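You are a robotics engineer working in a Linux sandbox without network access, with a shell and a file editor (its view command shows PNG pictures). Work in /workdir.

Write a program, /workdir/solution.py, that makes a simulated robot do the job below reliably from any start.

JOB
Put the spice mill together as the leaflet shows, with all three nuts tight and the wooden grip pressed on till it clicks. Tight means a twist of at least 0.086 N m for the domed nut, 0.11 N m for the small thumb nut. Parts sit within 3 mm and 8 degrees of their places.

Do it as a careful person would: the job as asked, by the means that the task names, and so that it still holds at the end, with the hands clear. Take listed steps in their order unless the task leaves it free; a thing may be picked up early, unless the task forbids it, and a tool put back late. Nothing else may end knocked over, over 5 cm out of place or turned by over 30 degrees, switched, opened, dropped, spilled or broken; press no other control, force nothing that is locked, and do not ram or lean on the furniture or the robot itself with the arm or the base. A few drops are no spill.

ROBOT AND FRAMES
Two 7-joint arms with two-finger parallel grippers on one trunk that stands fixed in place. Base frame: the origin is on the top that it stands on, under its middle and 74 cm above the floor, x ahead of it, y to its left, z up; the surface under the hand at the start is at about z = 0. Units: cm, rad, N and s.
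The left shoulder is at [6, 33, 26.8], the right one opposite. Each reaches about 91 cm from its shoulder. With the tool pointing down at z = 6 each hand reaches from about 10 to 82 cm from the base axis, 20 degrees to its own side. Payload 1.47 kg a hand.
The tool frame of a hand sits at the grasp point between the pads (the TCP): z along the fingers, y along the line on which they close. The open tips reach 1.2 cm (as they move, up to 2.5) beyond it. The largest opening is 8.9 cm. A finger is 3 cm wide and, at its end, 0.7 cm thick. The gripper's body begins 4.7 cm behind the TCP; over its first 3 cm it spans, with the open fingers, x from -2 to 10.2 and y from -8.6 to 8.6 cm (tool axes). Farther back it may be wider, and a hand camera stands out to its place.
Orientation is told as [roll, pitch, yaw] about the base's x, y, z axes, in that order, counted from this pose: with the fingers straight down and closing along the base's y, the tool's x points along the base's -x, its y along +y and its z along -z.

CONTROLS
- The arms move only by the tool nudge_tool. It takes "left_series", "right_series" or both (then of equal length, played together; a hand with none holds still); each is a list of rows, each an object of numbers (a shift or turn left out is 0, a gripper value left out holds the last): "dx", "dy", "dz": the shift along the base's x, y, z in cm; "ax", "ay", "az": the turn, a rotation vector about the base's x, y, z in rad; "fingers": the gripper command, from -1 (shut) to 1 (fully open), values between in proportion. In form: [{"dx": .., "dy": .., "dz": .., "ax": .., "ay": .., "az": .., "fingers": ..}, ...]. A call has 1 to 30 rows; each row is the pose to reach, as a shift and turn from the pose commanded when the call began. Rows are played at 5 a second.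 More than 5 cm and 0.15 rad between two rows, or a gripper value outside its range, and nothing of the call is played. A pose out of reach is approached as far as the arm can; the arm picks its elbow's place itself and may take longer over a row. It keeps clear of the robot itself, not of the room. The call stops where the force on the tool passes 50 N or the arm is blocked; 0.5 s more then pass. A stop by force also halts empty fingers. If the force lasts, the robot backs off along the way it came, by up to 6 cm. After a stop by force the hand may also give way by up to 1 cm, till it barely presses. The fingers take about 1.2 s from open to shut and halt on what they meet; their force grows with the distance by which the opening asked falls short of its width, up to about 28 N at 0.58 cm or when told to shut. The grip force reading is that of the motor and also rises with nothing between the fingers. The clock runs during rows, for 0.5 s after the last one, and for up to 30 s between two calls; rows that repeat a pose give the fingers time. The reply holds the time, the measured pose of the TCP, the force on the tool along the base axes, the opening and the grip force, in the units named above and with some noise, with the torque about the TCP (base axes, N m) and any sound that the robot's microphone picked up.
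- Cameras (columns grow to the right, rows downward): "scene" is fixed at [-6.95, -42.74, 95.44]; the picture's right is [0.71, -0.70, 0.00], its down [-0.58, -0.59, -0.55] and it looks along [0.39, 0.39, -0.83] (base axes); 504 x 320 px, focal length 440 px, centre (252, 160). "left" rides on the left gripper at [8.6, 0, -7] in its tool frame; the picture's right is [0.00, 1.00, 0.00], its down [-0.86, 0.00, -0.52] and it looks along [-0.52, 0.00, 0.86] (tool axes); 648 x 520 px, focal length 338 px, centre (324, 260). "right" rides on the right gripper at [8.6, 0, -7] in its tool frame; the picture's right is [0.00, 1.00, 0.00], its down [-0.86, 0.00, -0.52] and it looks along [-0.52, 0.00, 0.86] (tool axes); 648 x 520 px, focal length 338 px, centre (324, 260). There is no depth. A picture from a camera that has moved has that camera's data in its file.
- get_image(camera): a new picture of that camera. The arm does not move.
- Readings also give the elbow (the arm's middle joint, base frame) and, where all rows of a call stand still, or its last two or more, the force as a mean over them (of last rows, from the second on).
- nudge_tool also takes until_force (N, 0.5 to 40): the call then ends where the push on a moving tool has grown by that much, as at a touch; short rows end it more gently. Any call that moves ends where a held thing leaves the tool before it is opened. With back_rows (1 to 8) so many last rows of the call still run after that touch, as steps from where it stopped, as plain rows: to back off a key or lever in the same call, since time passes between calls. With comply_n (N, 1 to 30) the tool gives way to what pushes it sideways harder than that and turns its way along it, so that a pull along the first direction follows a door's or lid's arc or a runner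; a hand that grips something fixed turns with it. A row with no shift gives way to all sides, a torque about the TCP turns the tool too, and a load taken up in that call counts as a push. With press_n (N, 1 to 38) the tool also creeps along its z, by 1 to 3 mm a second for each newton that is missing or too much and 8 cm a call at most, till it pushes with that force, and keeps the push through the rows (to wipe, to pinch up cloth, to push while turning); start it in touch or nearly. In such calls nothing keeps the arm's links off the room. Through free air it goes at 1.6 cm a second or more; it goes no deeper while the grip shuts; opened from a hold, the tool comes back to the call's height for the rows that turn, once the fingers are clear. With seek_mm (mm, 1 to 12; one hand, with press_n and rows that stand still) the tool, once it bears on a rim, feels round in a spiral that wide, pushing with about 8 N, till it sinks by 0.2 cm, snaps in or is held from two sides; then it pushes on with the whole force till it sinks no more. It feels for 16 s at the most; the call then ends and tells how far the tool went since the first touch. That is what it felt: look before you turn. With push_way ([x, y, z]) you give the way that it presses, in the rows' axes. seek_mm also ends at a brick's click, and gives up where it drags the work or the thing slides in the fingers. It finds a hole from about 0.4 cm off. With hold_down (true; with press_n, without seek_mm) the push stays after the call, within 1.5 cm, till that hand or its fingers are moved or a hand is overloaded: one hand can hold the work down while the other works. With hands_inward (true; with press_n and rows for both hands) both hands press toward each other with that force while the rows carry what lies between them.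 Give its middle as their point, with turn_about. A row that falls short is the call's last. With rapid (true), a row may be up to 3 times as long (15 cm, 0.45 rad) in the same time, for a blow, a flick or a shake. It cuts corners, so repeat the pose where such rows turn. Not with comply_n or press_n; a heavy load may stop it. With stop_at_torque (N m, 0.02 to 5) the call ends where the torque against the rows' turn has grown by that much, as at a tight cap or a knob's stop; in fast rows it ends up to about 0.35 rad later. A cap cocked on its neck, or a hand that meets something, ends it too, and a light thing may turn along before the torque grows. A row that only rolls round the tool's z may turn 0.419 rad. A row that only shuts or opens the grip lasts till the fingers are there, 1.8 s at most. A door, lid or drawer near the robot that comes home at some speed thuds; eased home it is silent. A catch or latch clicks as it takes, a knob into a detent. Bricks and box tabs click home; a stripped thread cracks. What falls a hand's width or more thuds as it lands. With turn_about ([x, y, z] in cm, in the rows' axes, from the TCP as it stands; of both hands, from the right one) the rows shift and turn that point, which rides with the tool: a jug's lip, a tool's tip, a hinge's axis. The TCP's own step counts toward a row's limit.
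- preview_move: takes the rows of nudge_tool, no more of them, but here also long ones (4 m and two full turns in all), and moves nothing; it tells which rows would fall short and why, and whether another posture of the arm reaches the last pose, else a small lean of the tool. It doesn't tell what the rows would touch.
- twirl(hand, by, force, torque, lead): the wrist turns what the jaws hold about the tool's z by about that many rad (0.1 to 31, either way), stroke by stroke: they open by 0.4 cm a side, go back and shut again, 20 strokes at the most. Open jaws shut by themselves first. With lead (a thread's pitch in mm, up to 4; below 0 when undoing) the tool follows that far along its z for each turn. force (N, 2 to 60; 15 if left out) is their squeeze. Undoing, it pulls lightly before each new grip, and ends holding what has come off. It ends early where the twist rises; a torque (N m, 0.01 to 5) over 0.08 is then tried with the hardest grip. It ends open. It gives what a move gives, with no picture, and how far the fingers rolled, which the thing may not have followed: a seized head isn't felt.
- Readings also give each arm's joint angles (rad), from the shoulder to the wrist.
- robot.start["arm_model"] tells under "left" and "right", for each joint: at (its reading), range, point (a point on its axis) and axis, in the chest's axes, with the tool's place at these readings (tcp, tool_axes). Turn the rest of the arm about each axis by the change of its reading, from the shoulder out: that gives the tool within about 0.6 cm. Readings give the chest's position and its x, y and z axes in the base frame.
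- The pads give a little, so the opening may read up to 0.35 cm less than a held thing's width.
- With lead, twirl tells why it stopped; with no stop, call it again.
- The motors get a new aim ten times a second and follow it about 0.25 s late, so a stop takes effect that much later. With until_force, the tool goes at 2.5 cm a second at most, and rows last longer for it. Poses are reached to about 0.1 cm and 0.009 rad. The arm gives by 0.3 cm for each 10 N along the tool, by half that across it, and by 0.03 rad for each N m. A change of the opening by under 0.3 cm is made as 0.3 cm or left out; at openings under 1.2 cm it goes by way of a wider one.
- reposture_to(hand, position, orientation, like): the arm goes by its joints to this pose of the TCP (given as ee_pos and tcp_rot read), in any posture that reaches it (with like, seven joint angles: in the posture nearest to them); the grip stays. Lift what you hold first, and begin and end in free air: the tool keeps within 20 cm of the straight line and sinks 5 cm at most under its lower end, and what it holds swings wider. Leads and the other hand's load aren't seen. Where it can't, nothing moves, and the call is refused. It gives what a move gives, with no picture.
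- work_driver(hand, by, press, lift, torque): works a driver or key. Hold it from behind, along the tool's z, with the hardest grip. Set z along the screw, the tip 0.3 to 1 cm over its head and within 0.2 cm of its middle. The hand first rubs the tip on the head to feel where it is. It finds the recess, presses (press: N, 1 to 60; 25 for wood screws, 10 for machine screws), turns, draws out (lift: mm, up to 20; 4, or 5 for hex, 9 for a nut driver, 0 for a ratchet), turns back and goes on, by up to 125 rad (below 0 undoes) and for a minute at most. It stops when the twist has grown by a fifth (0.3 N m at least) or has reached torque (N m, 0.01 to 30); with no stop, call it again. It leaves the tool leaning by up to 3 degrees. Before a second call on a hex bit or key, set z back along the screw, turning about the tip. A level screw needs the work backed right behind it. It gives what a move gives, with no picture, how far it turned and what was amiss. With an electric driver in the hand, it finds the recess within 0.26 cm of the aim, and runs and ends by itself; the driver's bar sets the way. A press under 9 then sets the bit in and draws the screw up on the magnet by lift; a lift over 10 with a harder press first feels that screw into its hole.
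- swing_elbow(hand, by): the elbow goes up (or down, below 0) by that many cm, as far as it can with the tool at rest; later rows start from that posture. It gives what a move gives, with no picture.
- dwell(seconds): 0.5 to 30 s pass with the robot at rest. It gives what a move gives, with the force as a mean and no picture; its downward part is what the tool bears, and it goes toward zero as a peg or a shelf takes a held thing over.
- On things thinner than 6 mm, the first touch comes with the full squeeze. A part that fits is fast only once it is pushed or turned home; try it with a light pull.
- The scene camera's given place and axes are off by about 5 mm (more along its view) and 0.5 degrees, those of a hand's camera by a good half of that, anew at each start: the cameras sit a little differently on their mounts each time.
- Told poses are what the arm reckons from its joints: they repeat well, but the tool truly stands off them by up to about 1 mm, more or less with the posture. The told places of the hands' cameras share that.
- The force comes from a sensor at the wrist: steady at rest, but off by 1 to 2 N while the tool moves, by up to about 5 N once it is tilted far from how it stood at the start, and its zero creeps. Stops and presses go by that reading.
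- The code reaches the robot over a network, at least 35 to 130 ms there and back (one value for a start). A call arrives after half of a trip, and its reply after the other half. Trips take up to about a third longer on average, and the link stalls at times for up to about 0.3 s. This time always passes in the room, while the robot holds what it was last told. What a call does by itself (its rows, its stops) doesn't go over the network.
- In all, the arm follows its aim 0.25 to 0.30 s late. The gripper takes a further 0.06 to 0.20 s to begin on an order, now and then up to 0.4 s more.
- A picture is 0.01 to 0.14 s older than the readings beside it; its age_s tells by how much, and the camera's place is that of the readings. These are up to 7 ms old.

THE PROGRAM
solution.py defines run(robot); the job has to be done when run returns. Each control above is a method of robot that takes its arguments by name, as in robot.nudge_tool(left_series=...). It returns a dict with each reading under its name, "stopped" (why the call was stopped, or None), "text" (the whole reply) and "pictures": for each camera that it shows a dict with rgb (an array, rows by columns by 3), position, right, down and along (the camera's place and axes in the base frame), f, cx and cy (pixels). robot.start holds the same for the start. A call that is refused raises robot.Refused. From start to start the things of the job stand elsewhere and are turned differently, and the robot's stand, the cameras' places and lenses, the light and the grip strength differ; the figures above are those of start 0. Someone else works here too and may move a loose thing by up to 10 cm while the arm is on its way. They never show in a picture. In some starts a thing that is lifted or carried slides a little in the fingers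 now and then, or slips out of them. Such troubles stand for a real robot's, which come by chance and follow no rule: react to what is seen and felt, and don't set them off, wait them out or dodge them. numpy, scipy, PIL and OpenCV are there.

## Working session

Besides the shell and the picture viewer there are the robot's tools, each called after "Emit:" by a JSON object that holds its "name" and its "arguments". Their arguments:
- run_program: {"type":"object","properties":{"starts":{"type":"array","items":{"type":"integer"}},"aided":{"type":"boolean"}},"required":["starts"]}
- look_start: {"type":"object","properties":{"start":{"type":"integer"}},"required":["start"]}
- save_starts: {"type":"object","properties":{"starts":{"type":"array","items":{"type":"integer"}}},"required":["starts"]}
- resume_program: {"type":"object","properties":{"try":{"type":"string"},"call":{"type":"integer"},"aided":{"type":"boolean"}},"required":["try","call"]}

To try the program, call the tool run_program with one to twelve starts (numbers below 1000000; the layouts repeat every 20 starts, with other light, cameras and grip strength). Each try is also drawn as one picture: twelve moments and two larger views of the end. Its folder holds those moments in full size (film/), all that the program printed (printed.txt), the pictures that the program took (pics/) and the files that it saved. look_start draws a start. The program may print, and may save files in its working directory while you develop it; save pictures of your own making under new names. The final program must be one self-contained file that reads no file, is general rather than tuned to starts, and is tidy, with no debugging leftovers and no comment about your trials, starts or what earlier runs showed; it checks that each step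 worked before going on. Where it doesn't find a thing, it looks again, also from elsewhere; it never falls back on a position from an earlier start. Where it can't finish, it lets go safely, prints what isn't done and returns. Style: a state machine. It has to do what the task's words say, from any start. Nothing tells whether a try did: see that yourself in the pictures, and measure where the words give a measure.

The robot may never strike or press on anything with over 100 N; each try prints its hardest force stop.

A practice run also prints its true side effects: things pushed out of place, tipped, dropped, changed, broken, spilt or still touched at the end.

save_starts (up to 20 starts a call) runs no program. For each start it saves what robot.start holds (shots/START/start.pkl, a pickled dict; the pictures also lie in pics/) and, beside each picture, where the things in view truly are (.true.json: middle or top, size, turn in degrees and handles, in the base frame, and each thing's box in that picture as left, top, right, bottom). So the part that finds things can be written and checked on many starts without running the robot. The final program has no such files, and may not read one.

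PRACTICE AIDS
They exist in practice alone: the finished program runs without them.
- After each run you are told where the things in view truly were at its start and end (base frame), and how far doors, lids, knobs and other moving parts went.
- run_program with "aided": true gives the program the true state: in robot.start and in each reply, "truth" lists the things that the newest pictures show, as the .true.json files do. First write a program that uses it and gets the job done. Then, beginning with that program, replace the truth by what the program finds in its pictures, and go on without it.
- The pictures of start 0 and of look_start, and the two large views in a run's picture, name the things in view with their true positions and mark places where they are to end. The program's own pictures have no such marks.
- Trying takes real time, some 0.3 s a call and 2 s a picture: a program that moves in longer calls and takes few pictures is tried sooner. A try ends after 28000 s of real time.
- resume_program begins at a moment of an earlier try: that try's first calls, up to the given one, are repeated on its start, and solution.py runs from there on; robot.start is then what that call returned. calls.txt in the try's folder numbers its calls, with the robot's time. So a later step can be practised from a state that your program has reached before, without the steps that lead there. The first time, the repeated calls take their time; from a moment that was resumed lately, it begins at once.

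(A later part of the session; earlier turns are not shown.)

```bash
cd /workdir && cat src/30_vision.py src/40_body.py
```

```text
# ---------------------------------------------------------------- pictures and fits

class View:
    """One picture with its camera, and the robot's body and the known things that may be in the way."""

    def __init__(self, picture, side, mount, body, things):
        self.side, self.rgb, self.body, self.things = side, picture["rgb"], body, things
        self.told = np.array(picture["position"], float), np.array([picture[k] for k in ("right", "down", "along")], float).T
        self.f, self.centre = picture["f"], np.array([picture["cx"], picture["cy"]]) - 0.5
        self.tone = cv2.GaussianBlur(np.sqrt(self.rgb.astype(np.float32) + 6), (0, 0), 0.7)
        self.set_mount(mount)

    def set_mount(self, mount):
        eye, R = self.told
        self.mount, self.eye, self.R = mount, eye + R @ mount[:3], R @ turn(mount[3:])

    def project(self, P):
        Q = (P - self.eye) @ self.R
        return self.f * Q[..., :2] / np.maximum(Q[..., 2:], 0.01) + self.centre

    def rays(self, uv):
        flat = (uv - self.centre) / self.f
        return np.concatenate([flat, np.ones(flat.shape[:-1] + (1,))], -1) @ self.R.T

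    def sees(self, P, shape=None):
        seen = (np.abs(self.project(P) - self.centre) < self.centre - 4).all(1)
        seen[seen] = in_sight(P[seen], self.eye, self.body, self.things, shape)
        return seen

    def colours(self, P, shape=None):
        """Logarithms of red, green and blue at those of the points that are in sight."""
        P = P[self.sees(P, shape)]
        return np.log(sample(self.rgb, self.project(P)[None])[0] + 8.0) if len(P) else np.zeros((0, 3))

    @cached_property
    def edgels(self):
        """The picture's edge pixels: their rays, the directions of the edges on a level plane, their strengths."""
        gx, gy = (cv2.Sobel(self.tone, cv2.CV_32F, *d, scale=0.125) for d in ((1, 0), (0, 1)))
        v, u = np.nonzero(cv2.Canny((200 * gx).astype(np.int16), (200 * gy).astype(np.int16), 25, 25, L2gradient=True))
        gx, gy = gx[v, u], gy[v, u]
        across = 0.5 * np.arctan2(2 * (gx * gy).sum(1), (gx ** 2 - gy ** 2).sum(1))
        power = (gx ** 2 + gy ** 2).sum(1)
        return np.c_[u, v], np.c_[-np.sin(across), np.cos(across)], power / (power + 0.6)


def in_sight(P, eye, body, things, shape):
    """Which points, lying on the given shape, are hidden neither by the robot nor by other things."""
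    seen = np.ones(len(P), bool)
    for screen in [*body, *(thing for thing in things.values() if thing.shape is not shape)]:
        if seen.any():
            seen[seen] = ~screen.hides(P[seen], eye)
    return seen


def sample(image, uv):
    uv = uv.astype(np.float32)
    return cv2.remap(image, uv[..., 0], uv[..., 1], cv2.INTER_LINEAR, borderMode=cv2.BORDER_REPLICATE)


def edges_seen(thing, view):
    """The thing's edges that a picture shows, in its own frame, with their lengths as seen."""
    eye = thing.own(view.eye)
    P, along, out, length, contour = thing.shape.edges(eye)
    seen = np.sqrt(np.maximum(1 - (along * unit(P - eye)).sum(1) ** 2, 0))
    keep = (seen > 0.25) & view.sees(thing.at(P + 0.05 * out), thing.shape)
    return P[keep], along[keep], out[keep], (length * seen)[keep], contour[keep]


def outline(thing, view, edges=None):
    """The thing's edges in a picture: points, pixels, outward normals, lengths as seen, and which are contours."""
    P, along, out, length, contour = edges or edges_seen(thing, view)
    P, along, out = thing.at(P), along @ thing.R.T, out @ thing.R.T
    uv = view.project(P)
    normal = unit((view.project(P + 0.01 * along) - uv)[:, ::-1] * [1, -1])
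    normal *= np.where(((view.project(P + 0.01 * out) - uv) * normal).sum(1) < 0, -1, 1)[:, None]
    return P, uv, normal, length, contour


def matches(thing, view, edges, span):
    """For each edge: its point, pixels moved per cm, the distance to the picture's edge, and a weight."""
    P, uv, normal, length, contour = outline(thing, view, edges)
    if len(P) < 3:
        return np.zeros((0, 8))
    s = np.arange(-span - 1, span + 1.01, 0.5)
    profile = sample(view.tone, uv[:, None] + normal[:, None] * s[:, None])
    slope, s = np.linalg.norm(profile[:, 2:] - profile[:, :-2], axis=2), s[1:-1]
    peak = (slope[:, 1:-1] >= slope[:, :-2]) & (slope[:, 1:-1] > slope[:, 2:])
    merit = peak * np.sqrt(slope[:, 1:-1]) * np.exp(-0.5 * (s[1:-1] / (0.8 * span)) ** 2)
    i, k, found = np.arange(len(P)), merit.argmax(1) + 1, merit.max(1) > 0
    before, top, after = slope[i, k - 1], slope[i, k], slope[i, k + 1]
    offset = s[k] + 0.25 * (before - after) / np.minimum(before - 2 * top + after, -1e-6)
    weight = 4 * length * np.where(contour, 1, 0.6) * top ** 2 / (top ** 2 + 0.6)
    Q = (P - view.eye) @ view.R
    gain = (np.c_[normal, -(normal * Q[:, :2]).sum(1) / Q[:, 2]] * view.f / Q[:, 2:]) @ view.R.T
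    return np.c_[P, gain, offset, weight][found]


def solve(J, offset, weight, span, stiffness, pull):
    x = np.zeros(J.shape[1])
    for scale in (1.0, 0.6, 0.35, 0.35):
        w = weight / (1 + ((offset - J @ x) / (scale * max(span, 2))) ** 2) ** 2
        x = np.linalg.solve(stiffness + (J.T * w) @ J, (J.T * w) @ offset - stiffness @ pull)
    return x


# Ties hold a fit to where it began: one over the variances of its shift and its turn.
FREE = np.diag([0.5, 0.5, 0.5, 1, 1, 1]) ** 2
LEVEL = np.diag([0.5, 0.5, 300, 3000, 3000, 1]) ** 2
STANDING = np.diag([1, 1, 30, 50, 50, 300]) ** 2
SHIFT_ONLY = np.diag([1, 1, 300, 3000, 3000, 3000]) ** 2
SWINGING = np.diag([1, 1, 3, 20, 20, 3]) ** 2
UNKNOWN_MOUNT = np.diag([3, 3, 3, 200, 200, 200]) ** 2
KNOWN_MOUNT = np.diag([10, 10, 10, 400, 400, 400]) ** 2


def grip_tie(closing, axis, free_spin):
    """A held part may slide between the pads and pivot on them, but stays square to them."""
    across = np.cross(closing, axis)
    turns = np.outer(closing, closing) * 10 ** 2 + np.outer(across, across) * 100 ** 2
    return block_diag(np.eye(3) * 2 ** 2 + np.outer(closing, closing) * 8 ** 2,
                      turns + np.outer(axis, axis) * (10 if free_spin else 150) ** 2)


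def adjust(things, ties, views, spans, mount_tie=None):
    """Moves things onto their edges in the pictures. With a tie for the cameras' mounts, these give way too."""
    sides = sorted({view.side for view in views}) if mount_tie is not None else []
    stiffness, first = block_diag(*ties, *[mount_tie] * len(sides)), things
    drift = np.zeros((len(sides), 6))
    for k, span in enumerate(spans):
        if k % 3 == 0:
            pairs = [(i, view, edges_seen(thing, view)) for i, thing in enumerate(things) for view in views]
        rows = []
        for i, view, edges in pairs:
            M = matches(things[i], view, edges, span)
            P, gain, J = M[:, :3], M[:, 3:6], np.zeros((len(M), len(things) + len(sides), 6))
            J[:, i] = np.c_[gain, np.cross(P - things[i].middle, gain)]
            if sides:
                J[:, len(things) + sides.index(view.side)] = -np.c_[gain @ view.R, np.cross(P - view.eye, gain) @ view.R]
            rows.append(np.c_[J.reshape(len(M), len(stiffness)), M[:, 6:]])
        A = np.vstack(rows)
        pull = [np.r_[a.middle - b.middle, turn_vector(a.R @ b.R.T)] for a, b in zip(things, first)]
        x = solve(A[:, :-2], A[:, -2], A[:, -1], span, stiffness, np.concatenate([*pull, *drift])).reshape(-1, 6)
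        things = [thing.moved(step[:3], turn(step[3:])) for thing, step in zip(things, x)]
        drift += x[len(things):]
        for view in views if sides else []:
            view.set_mount(view.mount + x[len(things) + sides.index(view.side)])
    return things


def refine(thing, views, spans=(5, 3, 2, 1.5), tie=FREE):
    return adjust([thing], [tie], views, spans)[0]


# ---------------------------------------------------------------- the robot's own body

DOWN = np.diag([-1.0, 1.0, -1.0])
CAMERA_AT = np.array([8.6, 0, -7.0])
SIGHT = 0.42  # a hand's camera sees freely past the fingers at this angle to them
WIDEST = 8.9


def tool_axes(yaw, lean=0.0):
    """Fingers down; a positive lean lifts the camera's side of the hand."""
    return about_z(yaw) @ about_y(lean) @ DOWN


def from_angles(angles):
    return about_z(angles[2]) @ about_y(angles[1]) @ turn([angles[0], 0, 0]) @ DOWN


def to_angles(R):
    M = R @ DOWN
    return [np.arctan2(M[2, 1], M[2, 2]), np.arcsin(np.clip(-M[2, 0], -1, 1)), heading(M)]


def camera_pose(target, span, bearing, slant, upright):
    """The tool's pose for looking at a point from this bearing, with the camera over or under the fingers."""
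    R = tool_axes(bearing, SIGHT + slant) if upright else tool_axes(bearing + np.pi, SIGHT - slant)
    return target - R @ (CAMERA_AT + span * np.array([-np.sin(SIGHT), 0, np.cos(SIGHT)])), R


def tip_reach(width):
    """How far the fingertips stand beyond the TCP at this opening."""
    return np.sqrt(30.25 - (width / 2 - 0.9) ** 2) - 2.99


def finger_blocks(width):
    tip, blocks = tip_reach(width), []
    for s in both(1):
        inner = s * width / 2
        blocks += [Block(both(1.5), (inner, inner + s * 0.7), (tip - 4.2, tip)),
                   Block(both(0.8), (inner + s * 0.3, inner + s * 1.35), (tip - 4.2, tip - 0.85)),
                   Block(both(0.9), (inner + s * 0.2, inner + s * 1.9), (tip - 5.2, tip - 3.3))]
    return blocks


def palm_blocks(width):
    tip = tip_reach(width)
    blocks = [Block((-2.1, 2.4), both(5.3), (-9, -4.7)), Block(both(4.4), both(4.6), (-20, -9)),
              Block((-6, -3), both(1.8), (-12, -8)), Block((2, 9.5), both(2.2), (-13.5, -8)),
              Block((7, 10.5), both(2.4), (-10.5, -6.3))]
    for s in both(1):
        blocks += [Block(both(0.8), (0, s * 4.3), (-2.2, 0), at=(0, s * (width / 2 + 1.7), tip - 4.2), R=turn([-s * 0.6, 0, 0])),
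                   Block(both(0.8), (0, s * min(width / 2 + 5.3, 8.7)), (-9, tip - 6.6))]
    return blocks


@lru_cache(None)
def finger_dots(width):
    return np.vstack([block.lines(0.45)[:, :3] for block in finger_blocks(width)])


@lru_cache(None)
def palm_dots(width):
    return np.vstack([block.lines(1.2)[:, :3] for block in palm_blocks(width)] + [palm_blocks(width)[0].skin(1.2)])


def link_block(a, b, radius):
    return Block(both(radius), both(radius), (-radius / 2, np.linalg.norm(b - a) + radius / 2), at=a, R=swing(UP, unit(b - a)))


class Blocks:
    """Many blocks at once, placed by R and t."""

    def __init__(self, blocks, R=np.eye(3), t=np.zeros(3), margin=0.0):
        self.R = R @ np.array([b.R for b in blocks])
        self.at = np.array([b.at for b in blocks]) @ R.T + t
        self.lo, self.hi = np.array([b.lo for b in blocks]) - margin, np.array([b.hi for b in blocks]) + margin

    def own(self, P):
        return (P[None] - self.at[:, None]) @ self.R

    def distance(self, P):
        Q = self.own(P)
        return np.linalg.norm(np.maximum(np.maximum(self.lo[:, None] - Q, Q - self.hi[:, None]), 0), axis=2).min(0)

    def hides(self, P, eye):
        Q = self.own(P)
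        enter, leave = crossing(Q, self.own(eye[None]) - Q, self.lo[:, None], self.hi[:, None])
        return (np.maximum(enter, 0) < np.minimum(leave, 1)).any(0)


CAMERA_STAND = Block((-8, 9), both(6), (0, 90))


class Chain:
    """An arm's joints."""

    def __init__(self, start, side):
        model, chest = start["arm_model"][side], np.array(start["chest position"])
        self.rest, self.limits = np.array(model["at"]), np.array(model["range"])
        self.points, self.axes = np.array(model["point"]) + chest, unit(model["axis"])
        self.tcp, self.tool = np.array(model["tcp"]) + chest, np.array(model["tool_axes"]).T
        self.sense = np.sign(self.axes[0, 2])
        self.cross = np.cross(np.eye(3), self.axes[:, None])
        self.cross2 = self.cross @ self.cross

    def forward(self, q):
        """The tool's place and axes, and each joint's place and axis."""
        angle = (q - self.rest)[:, None, None]
        steps = np.eye(3) + np.sin(angle) * self.cross + (1 - np.cos(angle)) * self.cross2
        R, t, points, axes = np.eye(3), np.zeros(3), np.empty((7, 3)), np.empty((7, 3))
        for i in range(7):
            points[i], axes[i] = R @ self.points[i] + t, R @ self.axes[i]
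            R = R @ steps[i]
            t = points[i] - R @ self.points[i]
        return R @ self.tcp + t, R @ self.tool, points, axes

    def inverse(self, p, R, q, margin=0.08):
        lo, hi = self.limits[:, 0] + margin, self.limits[:, 1] - margin
        for _ in range(40):
            tcp, tool, points, axes = self.forward(q)
            error = np.r_[(p - tcp) / 30, turn_vector(R @ tool.T)]
            if np.abs(error).max() < 2e-3:
                return q
            J = np.r_[np.cross(axes, tcp - points).T / 30, axes.T]
            for _ in range(2):
                step = J.T @ np.linalg.solve(J @ J.T + 1e-4 * np.eye(6), error)
                blocked = ((q <= lo) & (step < 0)) | ((q >= hi) & (step > 0))
                if not blocked.any():
                    break
                J[:, blocked] = 0
            q = np.clip(q + step * min(1, 0.5 / (np.abs(step).max() + 1e-9)), lo, hi)
        return None

    def postures(self, p, R):
        """Joint angles for a pose, with the elbow high and with it to either side."""
        wrist = p - 22 * R[:, 2] - self.points[0]
        for sway in (0, -0.6, 0.6):
            q = np.array([self.sense * np.arctan2(wrist[1], wrist[0]) - 0.8 * sway, -0.4, sway, 2.3, 0, 1.0, 0])
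            _, tool, _, axes = self.forward(q)
            q[6] = np.clip(turn_vector(swing(R[:, 2], tool[:, 2]) @ R @ tool.T) @ axes[6], -2.9, 2.9)
            q = self.inverse(p, R, q)
            if q is not None:
                yield q

    @staticmethod
    def strain(q):
        limits = 2 * max(0, abs(q[6]) - 2.55) + max(0, 0.5 - q[5]) + 2 * max(0, q[3] - 2.7) + max(0, 1.6 - q[3])
        return 0.3 * abs(q[2]) + 0.15 * abs(q[4]) + limits

    def link_blocks(self, q):
        """The column, the upper arm, the forearm and the wrist."""
        tcp, tool, points, _ = self.forward(q)
        return [link_block(points[0] * [1, 1, 0], points[0], 5.5), link_block(points[1], points[3], 6.5),
                link_block(points[3], points[4], 6), link_block(points[4], tcp - 19 * tool[:, 2], 5)]
```

```bash
cd /workdir && cat src/50_search.py src/60_bench.py
```

```text
# ---------------------------------------------------------------- searching for things

class Relief:
    """How strongly the pictures agree on a level edge, for each place in a region and each direction."""
    WAYS, RISE = 8, 0.6

    def __init__(self, views, lo, hi, cell):
        self.views, self.lo, self.cell = views, np.array(lo, float), cell
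        self.size = np.ceil((np.array(hi) - lo) / cell).astype(int)
        self.layers, self.sight = {}, {}

    def weights(self, z):
        """For each picture, how well it sees each place at about this height."""
        z = 3 * (z // 3) + 1.5
        if z not in self.sight:
            coarse = self.size // 5 + 1
            axes = [self.lo[k] + (np.arange(coarse[k]) + 0.5) * self.size[k] * self.cell / coarse[k] for k in (0, 1)]
            P = np.stack(np.meshgrid(*axes, [z], indexing="ij"), -1).reshape(-1, 3)
            maps = [view.sees(P) * np.maximum(unit(view.eye - P)[:, 2], 0) ** 2 for view in self.views]
            self.sight[z] = [m.reshape(coarse).astype(np.float32) for m in maps]
        return [cv2.resize(m, self.size[::-1]) for m in self.sight[z]]

    def layer(self, level):
        if level not in self.layers:
            z = level * self.RISE
            total, weights = np.zeros((self.WAYS, *self.size), np.float32), self.weights(z)
            for view, weight in zip(self.views, weights):
                uv, along, strength = view.edgels
                a, b = (ray * (z - view.eye[2]) / np.minimum(ray[:, 2:], -1e-3)
                        for ray in (view.rays(uv), view.rays(uv + along)))
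                cells = np.round(((a + view.eye)[:, :2] - self.lo) / self.cell).astype(int)
                k = np.flatnonzero(((cells >= 0) & (cells < self.size)).all(1))
                k = k[np.argsort(strength[k])]
                marks = np.zeros(total.shape, np.float32)
                way = self.way(b[k] - a[k])
                for step, share in ((-1, 0.6), (1, 0.6), (0, 1)):
                    marks[(way + step) % self.WAYS, cells[k, 0], cells[k, 1]] = share * strength[k]
                for plane, marked in zip(total, marks):
                    plane += weight * np.maximum(marked, 0.75 * cv2.dilate(marked, np.ones((3, 3))))
            total /= sum(weights) + 0.4
            self.layers[level] = (255 * np.maximum(total - 0.5 * total.mean(0), 0)).astype(np.uint8)
        return self.layers[level]

    def way(self, along):
        return np.round(np.arctan2(along[:, 1], along[:, 0]) * self.WAYS / np.pi).astype(int) % self.WAYS

    def score(self, thing):
        """How well the thing's edges are met when it is shifted to each place."""
        P, along, _, length, contour = thing.shape.edges(thing.own(thing.middle + 300 * UP))
        P, along = thing.at(P), along @ thing.R.T
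        share = np.cumsum(length * np.hypot(along[:, 0], along[:, 1]) * np.where(contour, 1, 0.5) * (P[:, 2] < self.ceiling))
        k = np.searchsorted(share, (np.arange(64) + 0.5) / 64 * share[-1])
        total = np.zeros(self.size, np.uint16)
        for (i, j), z, way in zip(np.round(P[k, :2] / self.cell).astype(int), P[k, 2], self.way(along[k])):
            source = self.layer(int(round(z / self.RISE)))[way, max(i, 0):self.size[0] + min(i, 0), max(j, 0):self.size[1] + min(j, 0)]
            total[max(-i, 0):max(-i, 0) + source.shape[0], max(-j, 0):max(-j, 0) + source.shape[1]] += source
        return (total >> 6).astype(np.uint8)

    def peaks(self, poses, count, each, taken=()):
        """A thing's few best poses at each of the best places that are not taken."""
        self.ceiling = min(pose.t[2] for pose in poses) + 9
        maps = np.zeros((len(poses), *self.size), np.uint8)
        for k, pose in enumerate(poses):
            maps[k] = self.score(pose)
        best, reach, places = maps.max(0), int(0.8 / self.cell), []
        for thing in taken:
            cells = np.round((thing.skin[:, :2] - self.lo) / self.cell).astype(np.int32)
            cv2.fillConvexPoly(best, cv2.convexHull(cells[:, ::-1].copy()), 0)
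        for _ in range(count):
            i, j = np.unravel_index(best.argmax(), best.shape)
            i0, j0 = max(i - reach, 0), max(j - reach, 0)
            window = maps[:, i0:i + reach + 1, j0:j + reach + 1]
            places.append([])
            for k in np.argsort(window.max((1, 2)))[::-1][:each]:
                spot = self.lo + self.cell * np.add(np.unravel_index(window[k].argmax(), window.shape[1:]), (i0, j0))
                places[-1].append(poses[k].moved([*spot, 0]))
            best[max(i - 2 * reach, 0):i + 2 * reach + 1, max(j - 2 * reach, 0):j + 2 * reach + 1] = 0
        return places


def resting(shape, R, floor):
    """The shape turned by R, with its middle over the origin and its lowest point on the floor."""
    return Thing(shape, R, [*-(R @ shape.middle)[:2], floor - (shape.skin @ R[2]).min()])


def leanings(*rings):
    return [turn(angle * np.array([np.cos(a), np.sin(a), 0])) for angle, count in rings for a in circle(count)]


@lru_cache(None)
def poses_of(name):
    """The ways in which a thing may stand or lie."""
    if name in ("box", "board"):
        return [resting(SHAPES[name], about_z(a), 0) for a in circle(96)[:48]]
    if name == "leaflet":
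        return [resting(SHAPES[name], about_z(a), 0) for a in np.linspace(-0.3, 0.3, 16)]
    tipped = leanings((0, 1), (0.35, 6))
    if name == "drawer":
        turns = [about_z(a) for a in circle(48)]
    elif name == "hopper":
        turns = [lean @ about_z(a) for a in circle(36)[:18] for lean in leanings((0, 1), (0.2, 4))]
    elif name == "crank":
        turns = [about_z(a) @ turn(v) for a in circle(40)
                 for v in ([0, 0, 0], [0.55, 0, 0], [-0.55, 0, 0], [0, 0.17, 0], [0, -0.17, 0], [np.pi, 0, 0])]
    elif name == "spindle":
        turns = leanings((np.pi / 2, 48))
    elif name == "ring":
        turns = [lean @ about_z(a) for a in circle(8)[:4] for lean in tipped + leanings((np.pi, 1))]
    elif name in ("cover", "washer"):
        turns = tipped + leanings((2.8, 6) if name == "cover" else (0.7, 8))
    else:
        turns = tipped + leanings((0.65, 10), (1.15, 12), (np.pi / 2, 16), (2.4, 10), (np.pi, 1))
    return [resting(SHAPES[name], R, floor) for R in turns for floor in (0, BOARD_TOP)]


def support(thing, views):
    """The share of the thing's edges that the pictures show, and their worth summed over a picture."""
    found = whole = count = 0
    for view in views:
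        P, uv, normal, length, contour = outline(thing, view)
        if len(P) < 8:
            continue
        along = normal[:, ::-1] * [1, -1]
        line = sample(view.tone, uv[:, None] + normal[:, None] * np.array([-1.2, -0.6, 0, 0.6, 1.2])[:, None])
        across = (((line[:, 2:] - line[:, :3]) / 1.2) ** 2).sum(2).max(1)
        ends = sample(view.tone, uv[:, None] + along[:, None] * np.array([-0.8, 0.8])[:, None])
        askew = (((ends[:, 1] - ends[:, 0]) / 1.6) ** 2).sum(1)
        weight = length * np.where(contour, 1, 0.5)
        found, whole, count = found + weight @ (across / (across + 6 * askew + 0.5)), whole + weight.sum(), count + 1
    return (found / whole, (found - 0.3 * whole) / (count + 0.5)) if count else (0, 0)


def best_views(thing, views):
    """Up to five pictures that show the thing largest and most freely."""
    P = thing.dots(20)
    worth = [view.sees(P, thing.shape).mean() / distance(view.eye, thing.middle) for view in views]
    return [views[k] for k in np.argsort(worth)[::-1][:5] if worth[k] > 0]


def best_of(things, views):
    return max(things, key=lambda thing: support(thing, views)[1])


def tint(colours, wood):
    """Lightness, redness and yellowness against the table's wood."""
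    return (colours - wood) @ np.array([[1 / 3, 1, 0], [1 / 3, -1, 1], [1 / 3, 0, -1]])


def shade(thing, views, woods):
    P = thing.dots(150)
    seen = [tint(view.colours(P[~thing.hides(P, view.eye)], thing.shape), woods[view.side]) for view in views]
    seen = [np.median(tints, 0) for tints in seen if len(tints) > 5]
    return np.median(seen, 0) if seen else np.full(3, 9.0)


def wood_colour(views):
    P = np.stack(np.meshgrid(np.linspace(5, 50, 30), np.linspace(-55, 55, 60), [0]), -1).reshape(-1, 3)
    colours = np.vstack([view.colours(P) for view in views])
    warmth = colours[:, 0] - colours[:, 2]
    low, high = np.percentile(warmth, [50, 85])
    return np.median(colours[(warmth > low) & (warmth < high)], 0)


def keyed(kind, thing, views):
    """The part turned about its axis to where the pictures show its tabs or its square."""
    key, period = KEYS[kind]
    angles = np.arange(-0.5, 0.5, 0.05 / period) * period
    seen = best_of([Thing(key, thing.R @ about_z(a), thing.t) for a in angles], views)
    return Thing(thing.shape, seen.R, thing.t)


# ---------------------------------------------------------------- what stands where

TABLE = np.array([(-4, -66), (68, 66)])


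class Ground:
    """The height of whatever stands within some radius of each place."""
    CORNER, SIZE = np.array([-15, -85]), np.array([100, 170])

    def __init__(self, things):
        self.points, self.maps = np.vstack([np.zeros((1, 3)), *(thing.skin for thing in things)]), {}

    def cells(self, P, cell):
        return tuple((np.clip(P[:, :2] - self.CORNER, 0, self.SIZE) / cell + 0.5).astype(int).T)

    def height(self, P, radius):
        cell = max(0.1, radius / 5)
        if radius not in self.maps:
            grid = np.zeros((self.SIZE / cell).astype(int) + 2, np.float32)
            np.maximum.at(grid, self.cells(self.points, cell), self.points[:, 2].astype(np.float32))
            span = 2 * round(radius / cell) + 1
            self.maps[radius] = cv2.dilate(grid, cv2.getStructuringElement(cv2.MORPH_ELLIPSE, (span, span)))
        return self.maps[radius][self.cells(P, cell)]

    def gap(self, P, radius):
        return (P[:, 2] - self.height(P, radius)).min()

    def stand(self, thing, flip=0.0):
        """The thing stood on its foot, or with a flip on its head, at the place where it is."""
        R = about_z(heading(thing.R @ about_y(flip))) @ about_y(flip)
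        level = resting(thing.shape, R, 0).moved([*thing.middle[:2], 0])
        return level.moved(np.median(self.height(level.dots(100), 0.2)) * UP)


@lru_cache(2)
def ground_of(*things):
    return Ground(things)


class Bench:
    def __init__(self):
        self.things, self.boards, self.fitted, self.woods, self.mistaken = {}, [], [], {}, []

    @property
    def box(self):
        return self.things["box"]

    def ground(self, without=None):
        return ground_of(*self.boards, *(thing for name, thing in self.things.items() if name != without))

    def move_box(self, box):
        for name in self.fitted:
            self.things[name] = self.things[name].within(self.box.R, self.box.t).placed(box.R, box.t)
        self.things["box"] = box

    def find_fixtures(self, views):
        """Finds the box, the boards, the leaflet and the napkin, and with them how the cameras are mounted."""
        self.woods = {side: wood_colour([view for view in views if view.side == side]) for side in ("left", "right")}
        relief = Relief(views, *TABLE, 0.4)
        (box,), = relief.peaks(poses_of("box"), 1, 1)
        boards = [board for board, in relief.peaks(poses_of("board"), 40, 1, [box]) if shade(board, views, self.woods)[2] < -0.2]
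        boards = boards[:1] + [board for board in boards if distance(board.t, boards[0].t) > 22][:1]
        if len(boards) < 2:
            return False
        box, *self.boards = adjust([box, *boards], [LEVEL] * 3, views, (8, 6, 4, 3, 2, 1.5), UNKNOWN_MOUNT)
        leaflets = relief.peaks(poses_of("leaflet"), 4, 1, [box, *self.boards])
        self.things["box"] = self.front_forward(box, views)
        self.things["leaflet"] = best_of([refine(leaflet, views, tie=LEVEL) for leaflet, in leaflets], views)
        self.find_fittings(views)
        self.find_napkin(views)
        return support(box, views)[0] > 0.4

    def front_forward(self, box, views):
        """The box with the side that bears the yellow label as its front."""
        def label(box):
            P = box.at([(-6.05, y, z) for y in np.linspace(-2, 2, 9) for z in (5.7, 6.0, 6.3)])
            facing = [view for view in views if unit(view.eye - P[0]) @ box.R[:, 0] < -0.17]
            seen = [tint(view.colours(P, box.shape), self.woods[view.side]) for view in facing]
            seen = [np.percentile(tints[:, 0] + tints[:, 2], 70) for tints in seen if len(tints) > 15]
            return np.median(seen) if seen else -0.6

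        return max(box, box.moved(R=about_z(np.pi)), key=label)

    def find_fittings(self, views):
        def choices(board, fittings):
            for R in (board.R, board.R @ about_z(np.pi)):
                things = {name: Thing(SHAPES[name], R, board.t + R @ place) for name, place in fittings.items()}
                yield sum(support(thing, views)[1] for thing in things.values()), things

        ways = [[max(choices(*pair), key=lambda choice: choice[0]) for pair in zip(boards, FITTINGS)]
                for boards in (self.boards, self.boards[::-1])]
        for _, things in max(ways, key=lambda way: way[0][0] + way[1][0]):
            self.things.update(things)

    def find_napkin(self, views):
        x, y = np.meshgrid(*(np.arange(*ends) for ends in TABLE.T), indexing="ij")
        P, votes = np.c_[x.ravel(), y.ravel(), np.ones(x.size)], np.zeros(x.size)
        for view in views:
            tints = tint(view.colours(P), self.woods[view.side])
            votes[view.sees(P)] += np.where(tints[:, 2] > 0.4, 1, -0.5)
        _, labels, stats, _ = cv2.connectedComponentsWithStats((votes > 0).reshape(x.shape).astype(np.uint8))
        for k in np.flatnonzero(stats[1:, cv2.CC_STAT_AREA] > 30) + 1:
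            middle, size, angle = cv2.minAreaRect(P[labels.ravel() == k, :2].astype(np.float32))
            block = Block(both(size[0] / 2 + 1), both(size[1] / 2 + 1), (0, 7.5))
            self.things[f"napkin {k}"] = Thing(Shape([block], gap=5), about_z(np.radians(angle)), [*middle, 0])

    def off_colour(self, kind, thing, views):
        lo, hi = np.array(LOOKS[kind][1:]).T
        colour = shade(thing, views, self.woods)
        return (((colour - np.clip(colour, lo, hi)) / (0.4, 0.15, 0.15)) ** 2).sum()

    def merit(self, kind, thing, views, ground):
        """About 1 for a part that is really there: by its edges, its colour and how it rests."""
        P = thing.dots(300)
        gaps = P[:, 2] - ground.height(P, 0.2)
        unsteady = max(gaps.min() - 0.3, 0) + (0 if kind in KEPT_ON else 2 * np.mean(gaps < -0.35))
        return support(thing, views)[1] / LOOKS[kind][0] - min(self.off_colour(kind, thing, views), 2) - unsteady

    def candidates(self, kind, relief, count, each):
        """Where a part of this kind may be, with its merit, the best first."""
        ground, found, keeper = self.ground(), [], self.things.get(KEPT_ON.get(kind))
        if keeper:
            thing = refine(Thing(SHAPES[kind], keeper.R, keeper.t), relief.views, (3, 2, 1.5), STANDING)
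            merit = self.merit(kind, thing, relief.views, ground)
            if merit > 0.45:
                return [(merit, thing)]
        taken = [thing for name, thing in self.things.items() if name not in ("rails", "peg")]
        taken += [thing for thing in self.mistaken if thing.shape is SHAPES[kind]]
        for poses in relief.peaks(poses_of(kind), count, each, taken):
            views = best_views(poses[0], relief.views)
            if views and self.off_colour(kind, poses[0], views) < 2:
                things = [refine(pose, views, (4, 3, 2)) for pose in (*poses, ground.stand(poses[0]))]
                found += [(self.merit(kind, thing, views, ground), thing) for thing in things]
        return sorted(found, key=lambda pair: -pair[0])

    def find_parts(self, relief):
        """Enters the parts that are not yet known and that the pictures show."""
        for kind, names in NAMES.items():
            missing = [name for name in names if name not in self.things]
            found = self.candidates(kind, relief, int(4 + 60 / LOOKS[kind][0]), 4) if missing else []
            for name in missing:
                if found and found[0][0] > 0.25:
                    self.things[name] = found[0][1]
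                    found = [pair for pair in found if distance(pair[1].middle, self.things[name].middle) > 1.8]

    def find_parts_anew(self, relief):
        loose = {name: self.things.pop(name) for name in KIND if name in self.things and name not in self.fitted}
        self.find_parts(relief)
        self.things.update({name: thing for name, thing in loose.items() if name not in self.things})

    def locate(self, name, views):
        """Measures a part in close pictures of the place where it is thought to be, or forgets it."""
        kind, guess = KIND[name], self.things.pop(name)
        ground, reach = self.ground(), guess.shape.radius + 4

        def merit(thing):
            return self.merit(kind, thing, views, ground)

        found = self.candidates(kind, Relief(views, guess.middle[:2] - reach, guess.middle[:2] + reach, 0.15), 2, 6)
        thing = max([refine(guess, views), *(thing for _, thing in found)], key=merit)
        for angle in (0.3, 0.12):
            turns = [*leanings((0, 1), (angle, 4)), turn(np.pi * thing.R[:, 0])]
            thing = max((refine(thing.moved(R=R), views) for R in turns), key=merit)
        if kind in SAME_WAY_UP and thing.R[2, 2] < 0:
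            thing = thing.moved(R=turn(np.pi * thing.R[:, 0]))
        if abs(thing.R[2, 2]) > np.cos(0.25):
            level = refine(ground.stand(thing, np.pi * (thing.R[2, 2] < 0)), views, tie=LEVEL)
            if merit(level) > 0.92 * merit(thing):
                thing = level
        if merit(thing) < 0.55:
            self.mistaken.append(guess)
            return False
        if kind in ROUND:
            thing = Thing(thing.shape, about_z(np.arctan2(thing.R[1, 2], thing.R[0, 2])) @ about_y(tilt(thing.R)), thing.t)
        self.things[name] = keyed(kind, thing, views) if kind in KEYS else thing
        return True

    def confirm(self, name, view, earlier):
        """Whether a part is still where it was measured; the new picture then goes into the measure."""
        thing = self.things[name]
        seen = refine(thing, [view], (4, 3, 2, 1.5), STANDING)
        if distance(seen.t, thing.t) > 0.4 or support(seen, [view])[0] < 0.4:
            return False
        self.things[name] = refine(thing, [view, *earlier], (3, 2, 1.5), STANDING if tilt(thing.R) > 0.01 else SHIFT_ONLY)
        return True

    def measure_mill(self, views, things=(), ties=()):
        """Measures the box, the spindle and the crank, which may shift a little, along with other things."""
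        names = [name for name in ("spindle", "crank") if name in self.fitted]
        own = [self.box, *(self.things[name] for name in names)]
        own_ties = [LEVEL, STANDING, SWINGING][:len(own)]
        box, *rest = adjust([*own, *things], [*own_ties, *ties], views, (4, 3, 2, 2, 1.5, 1.5), KNOWN_MOUNT)
        self.move_box(box)
        self.things.update(zip(names, rest))
        return rest[len(names):]

    def follow_box(self, views):
        """Measures the box anew and tells how far it has moved."""
        old = self.things.pop("box")
        box = refine(old, views, (8, 5, 3, 2, 1.5), LEVEL)
        if support(box, views)[0] < 0.45:
            places = Relief(views, old.t[:2] - 25, old.t[:2] + 25, 0.4).peaks(poses_of("box"), 3, 2)
            box = best_of([box, *(refine(pose, views, (8, 5, 3, 2, 1.5), LEVEL) for poses in places for pose in poses)], views)
            if box.R[:, 0] @ old.R[:, 0] < 0:
                box = box.moved(R=about_z(np.pi))
        self.things["box"] = old
        self.move_box(box)
        return distance(box.t, old.t) + 9 * angle_between(box.R, old.R)
```

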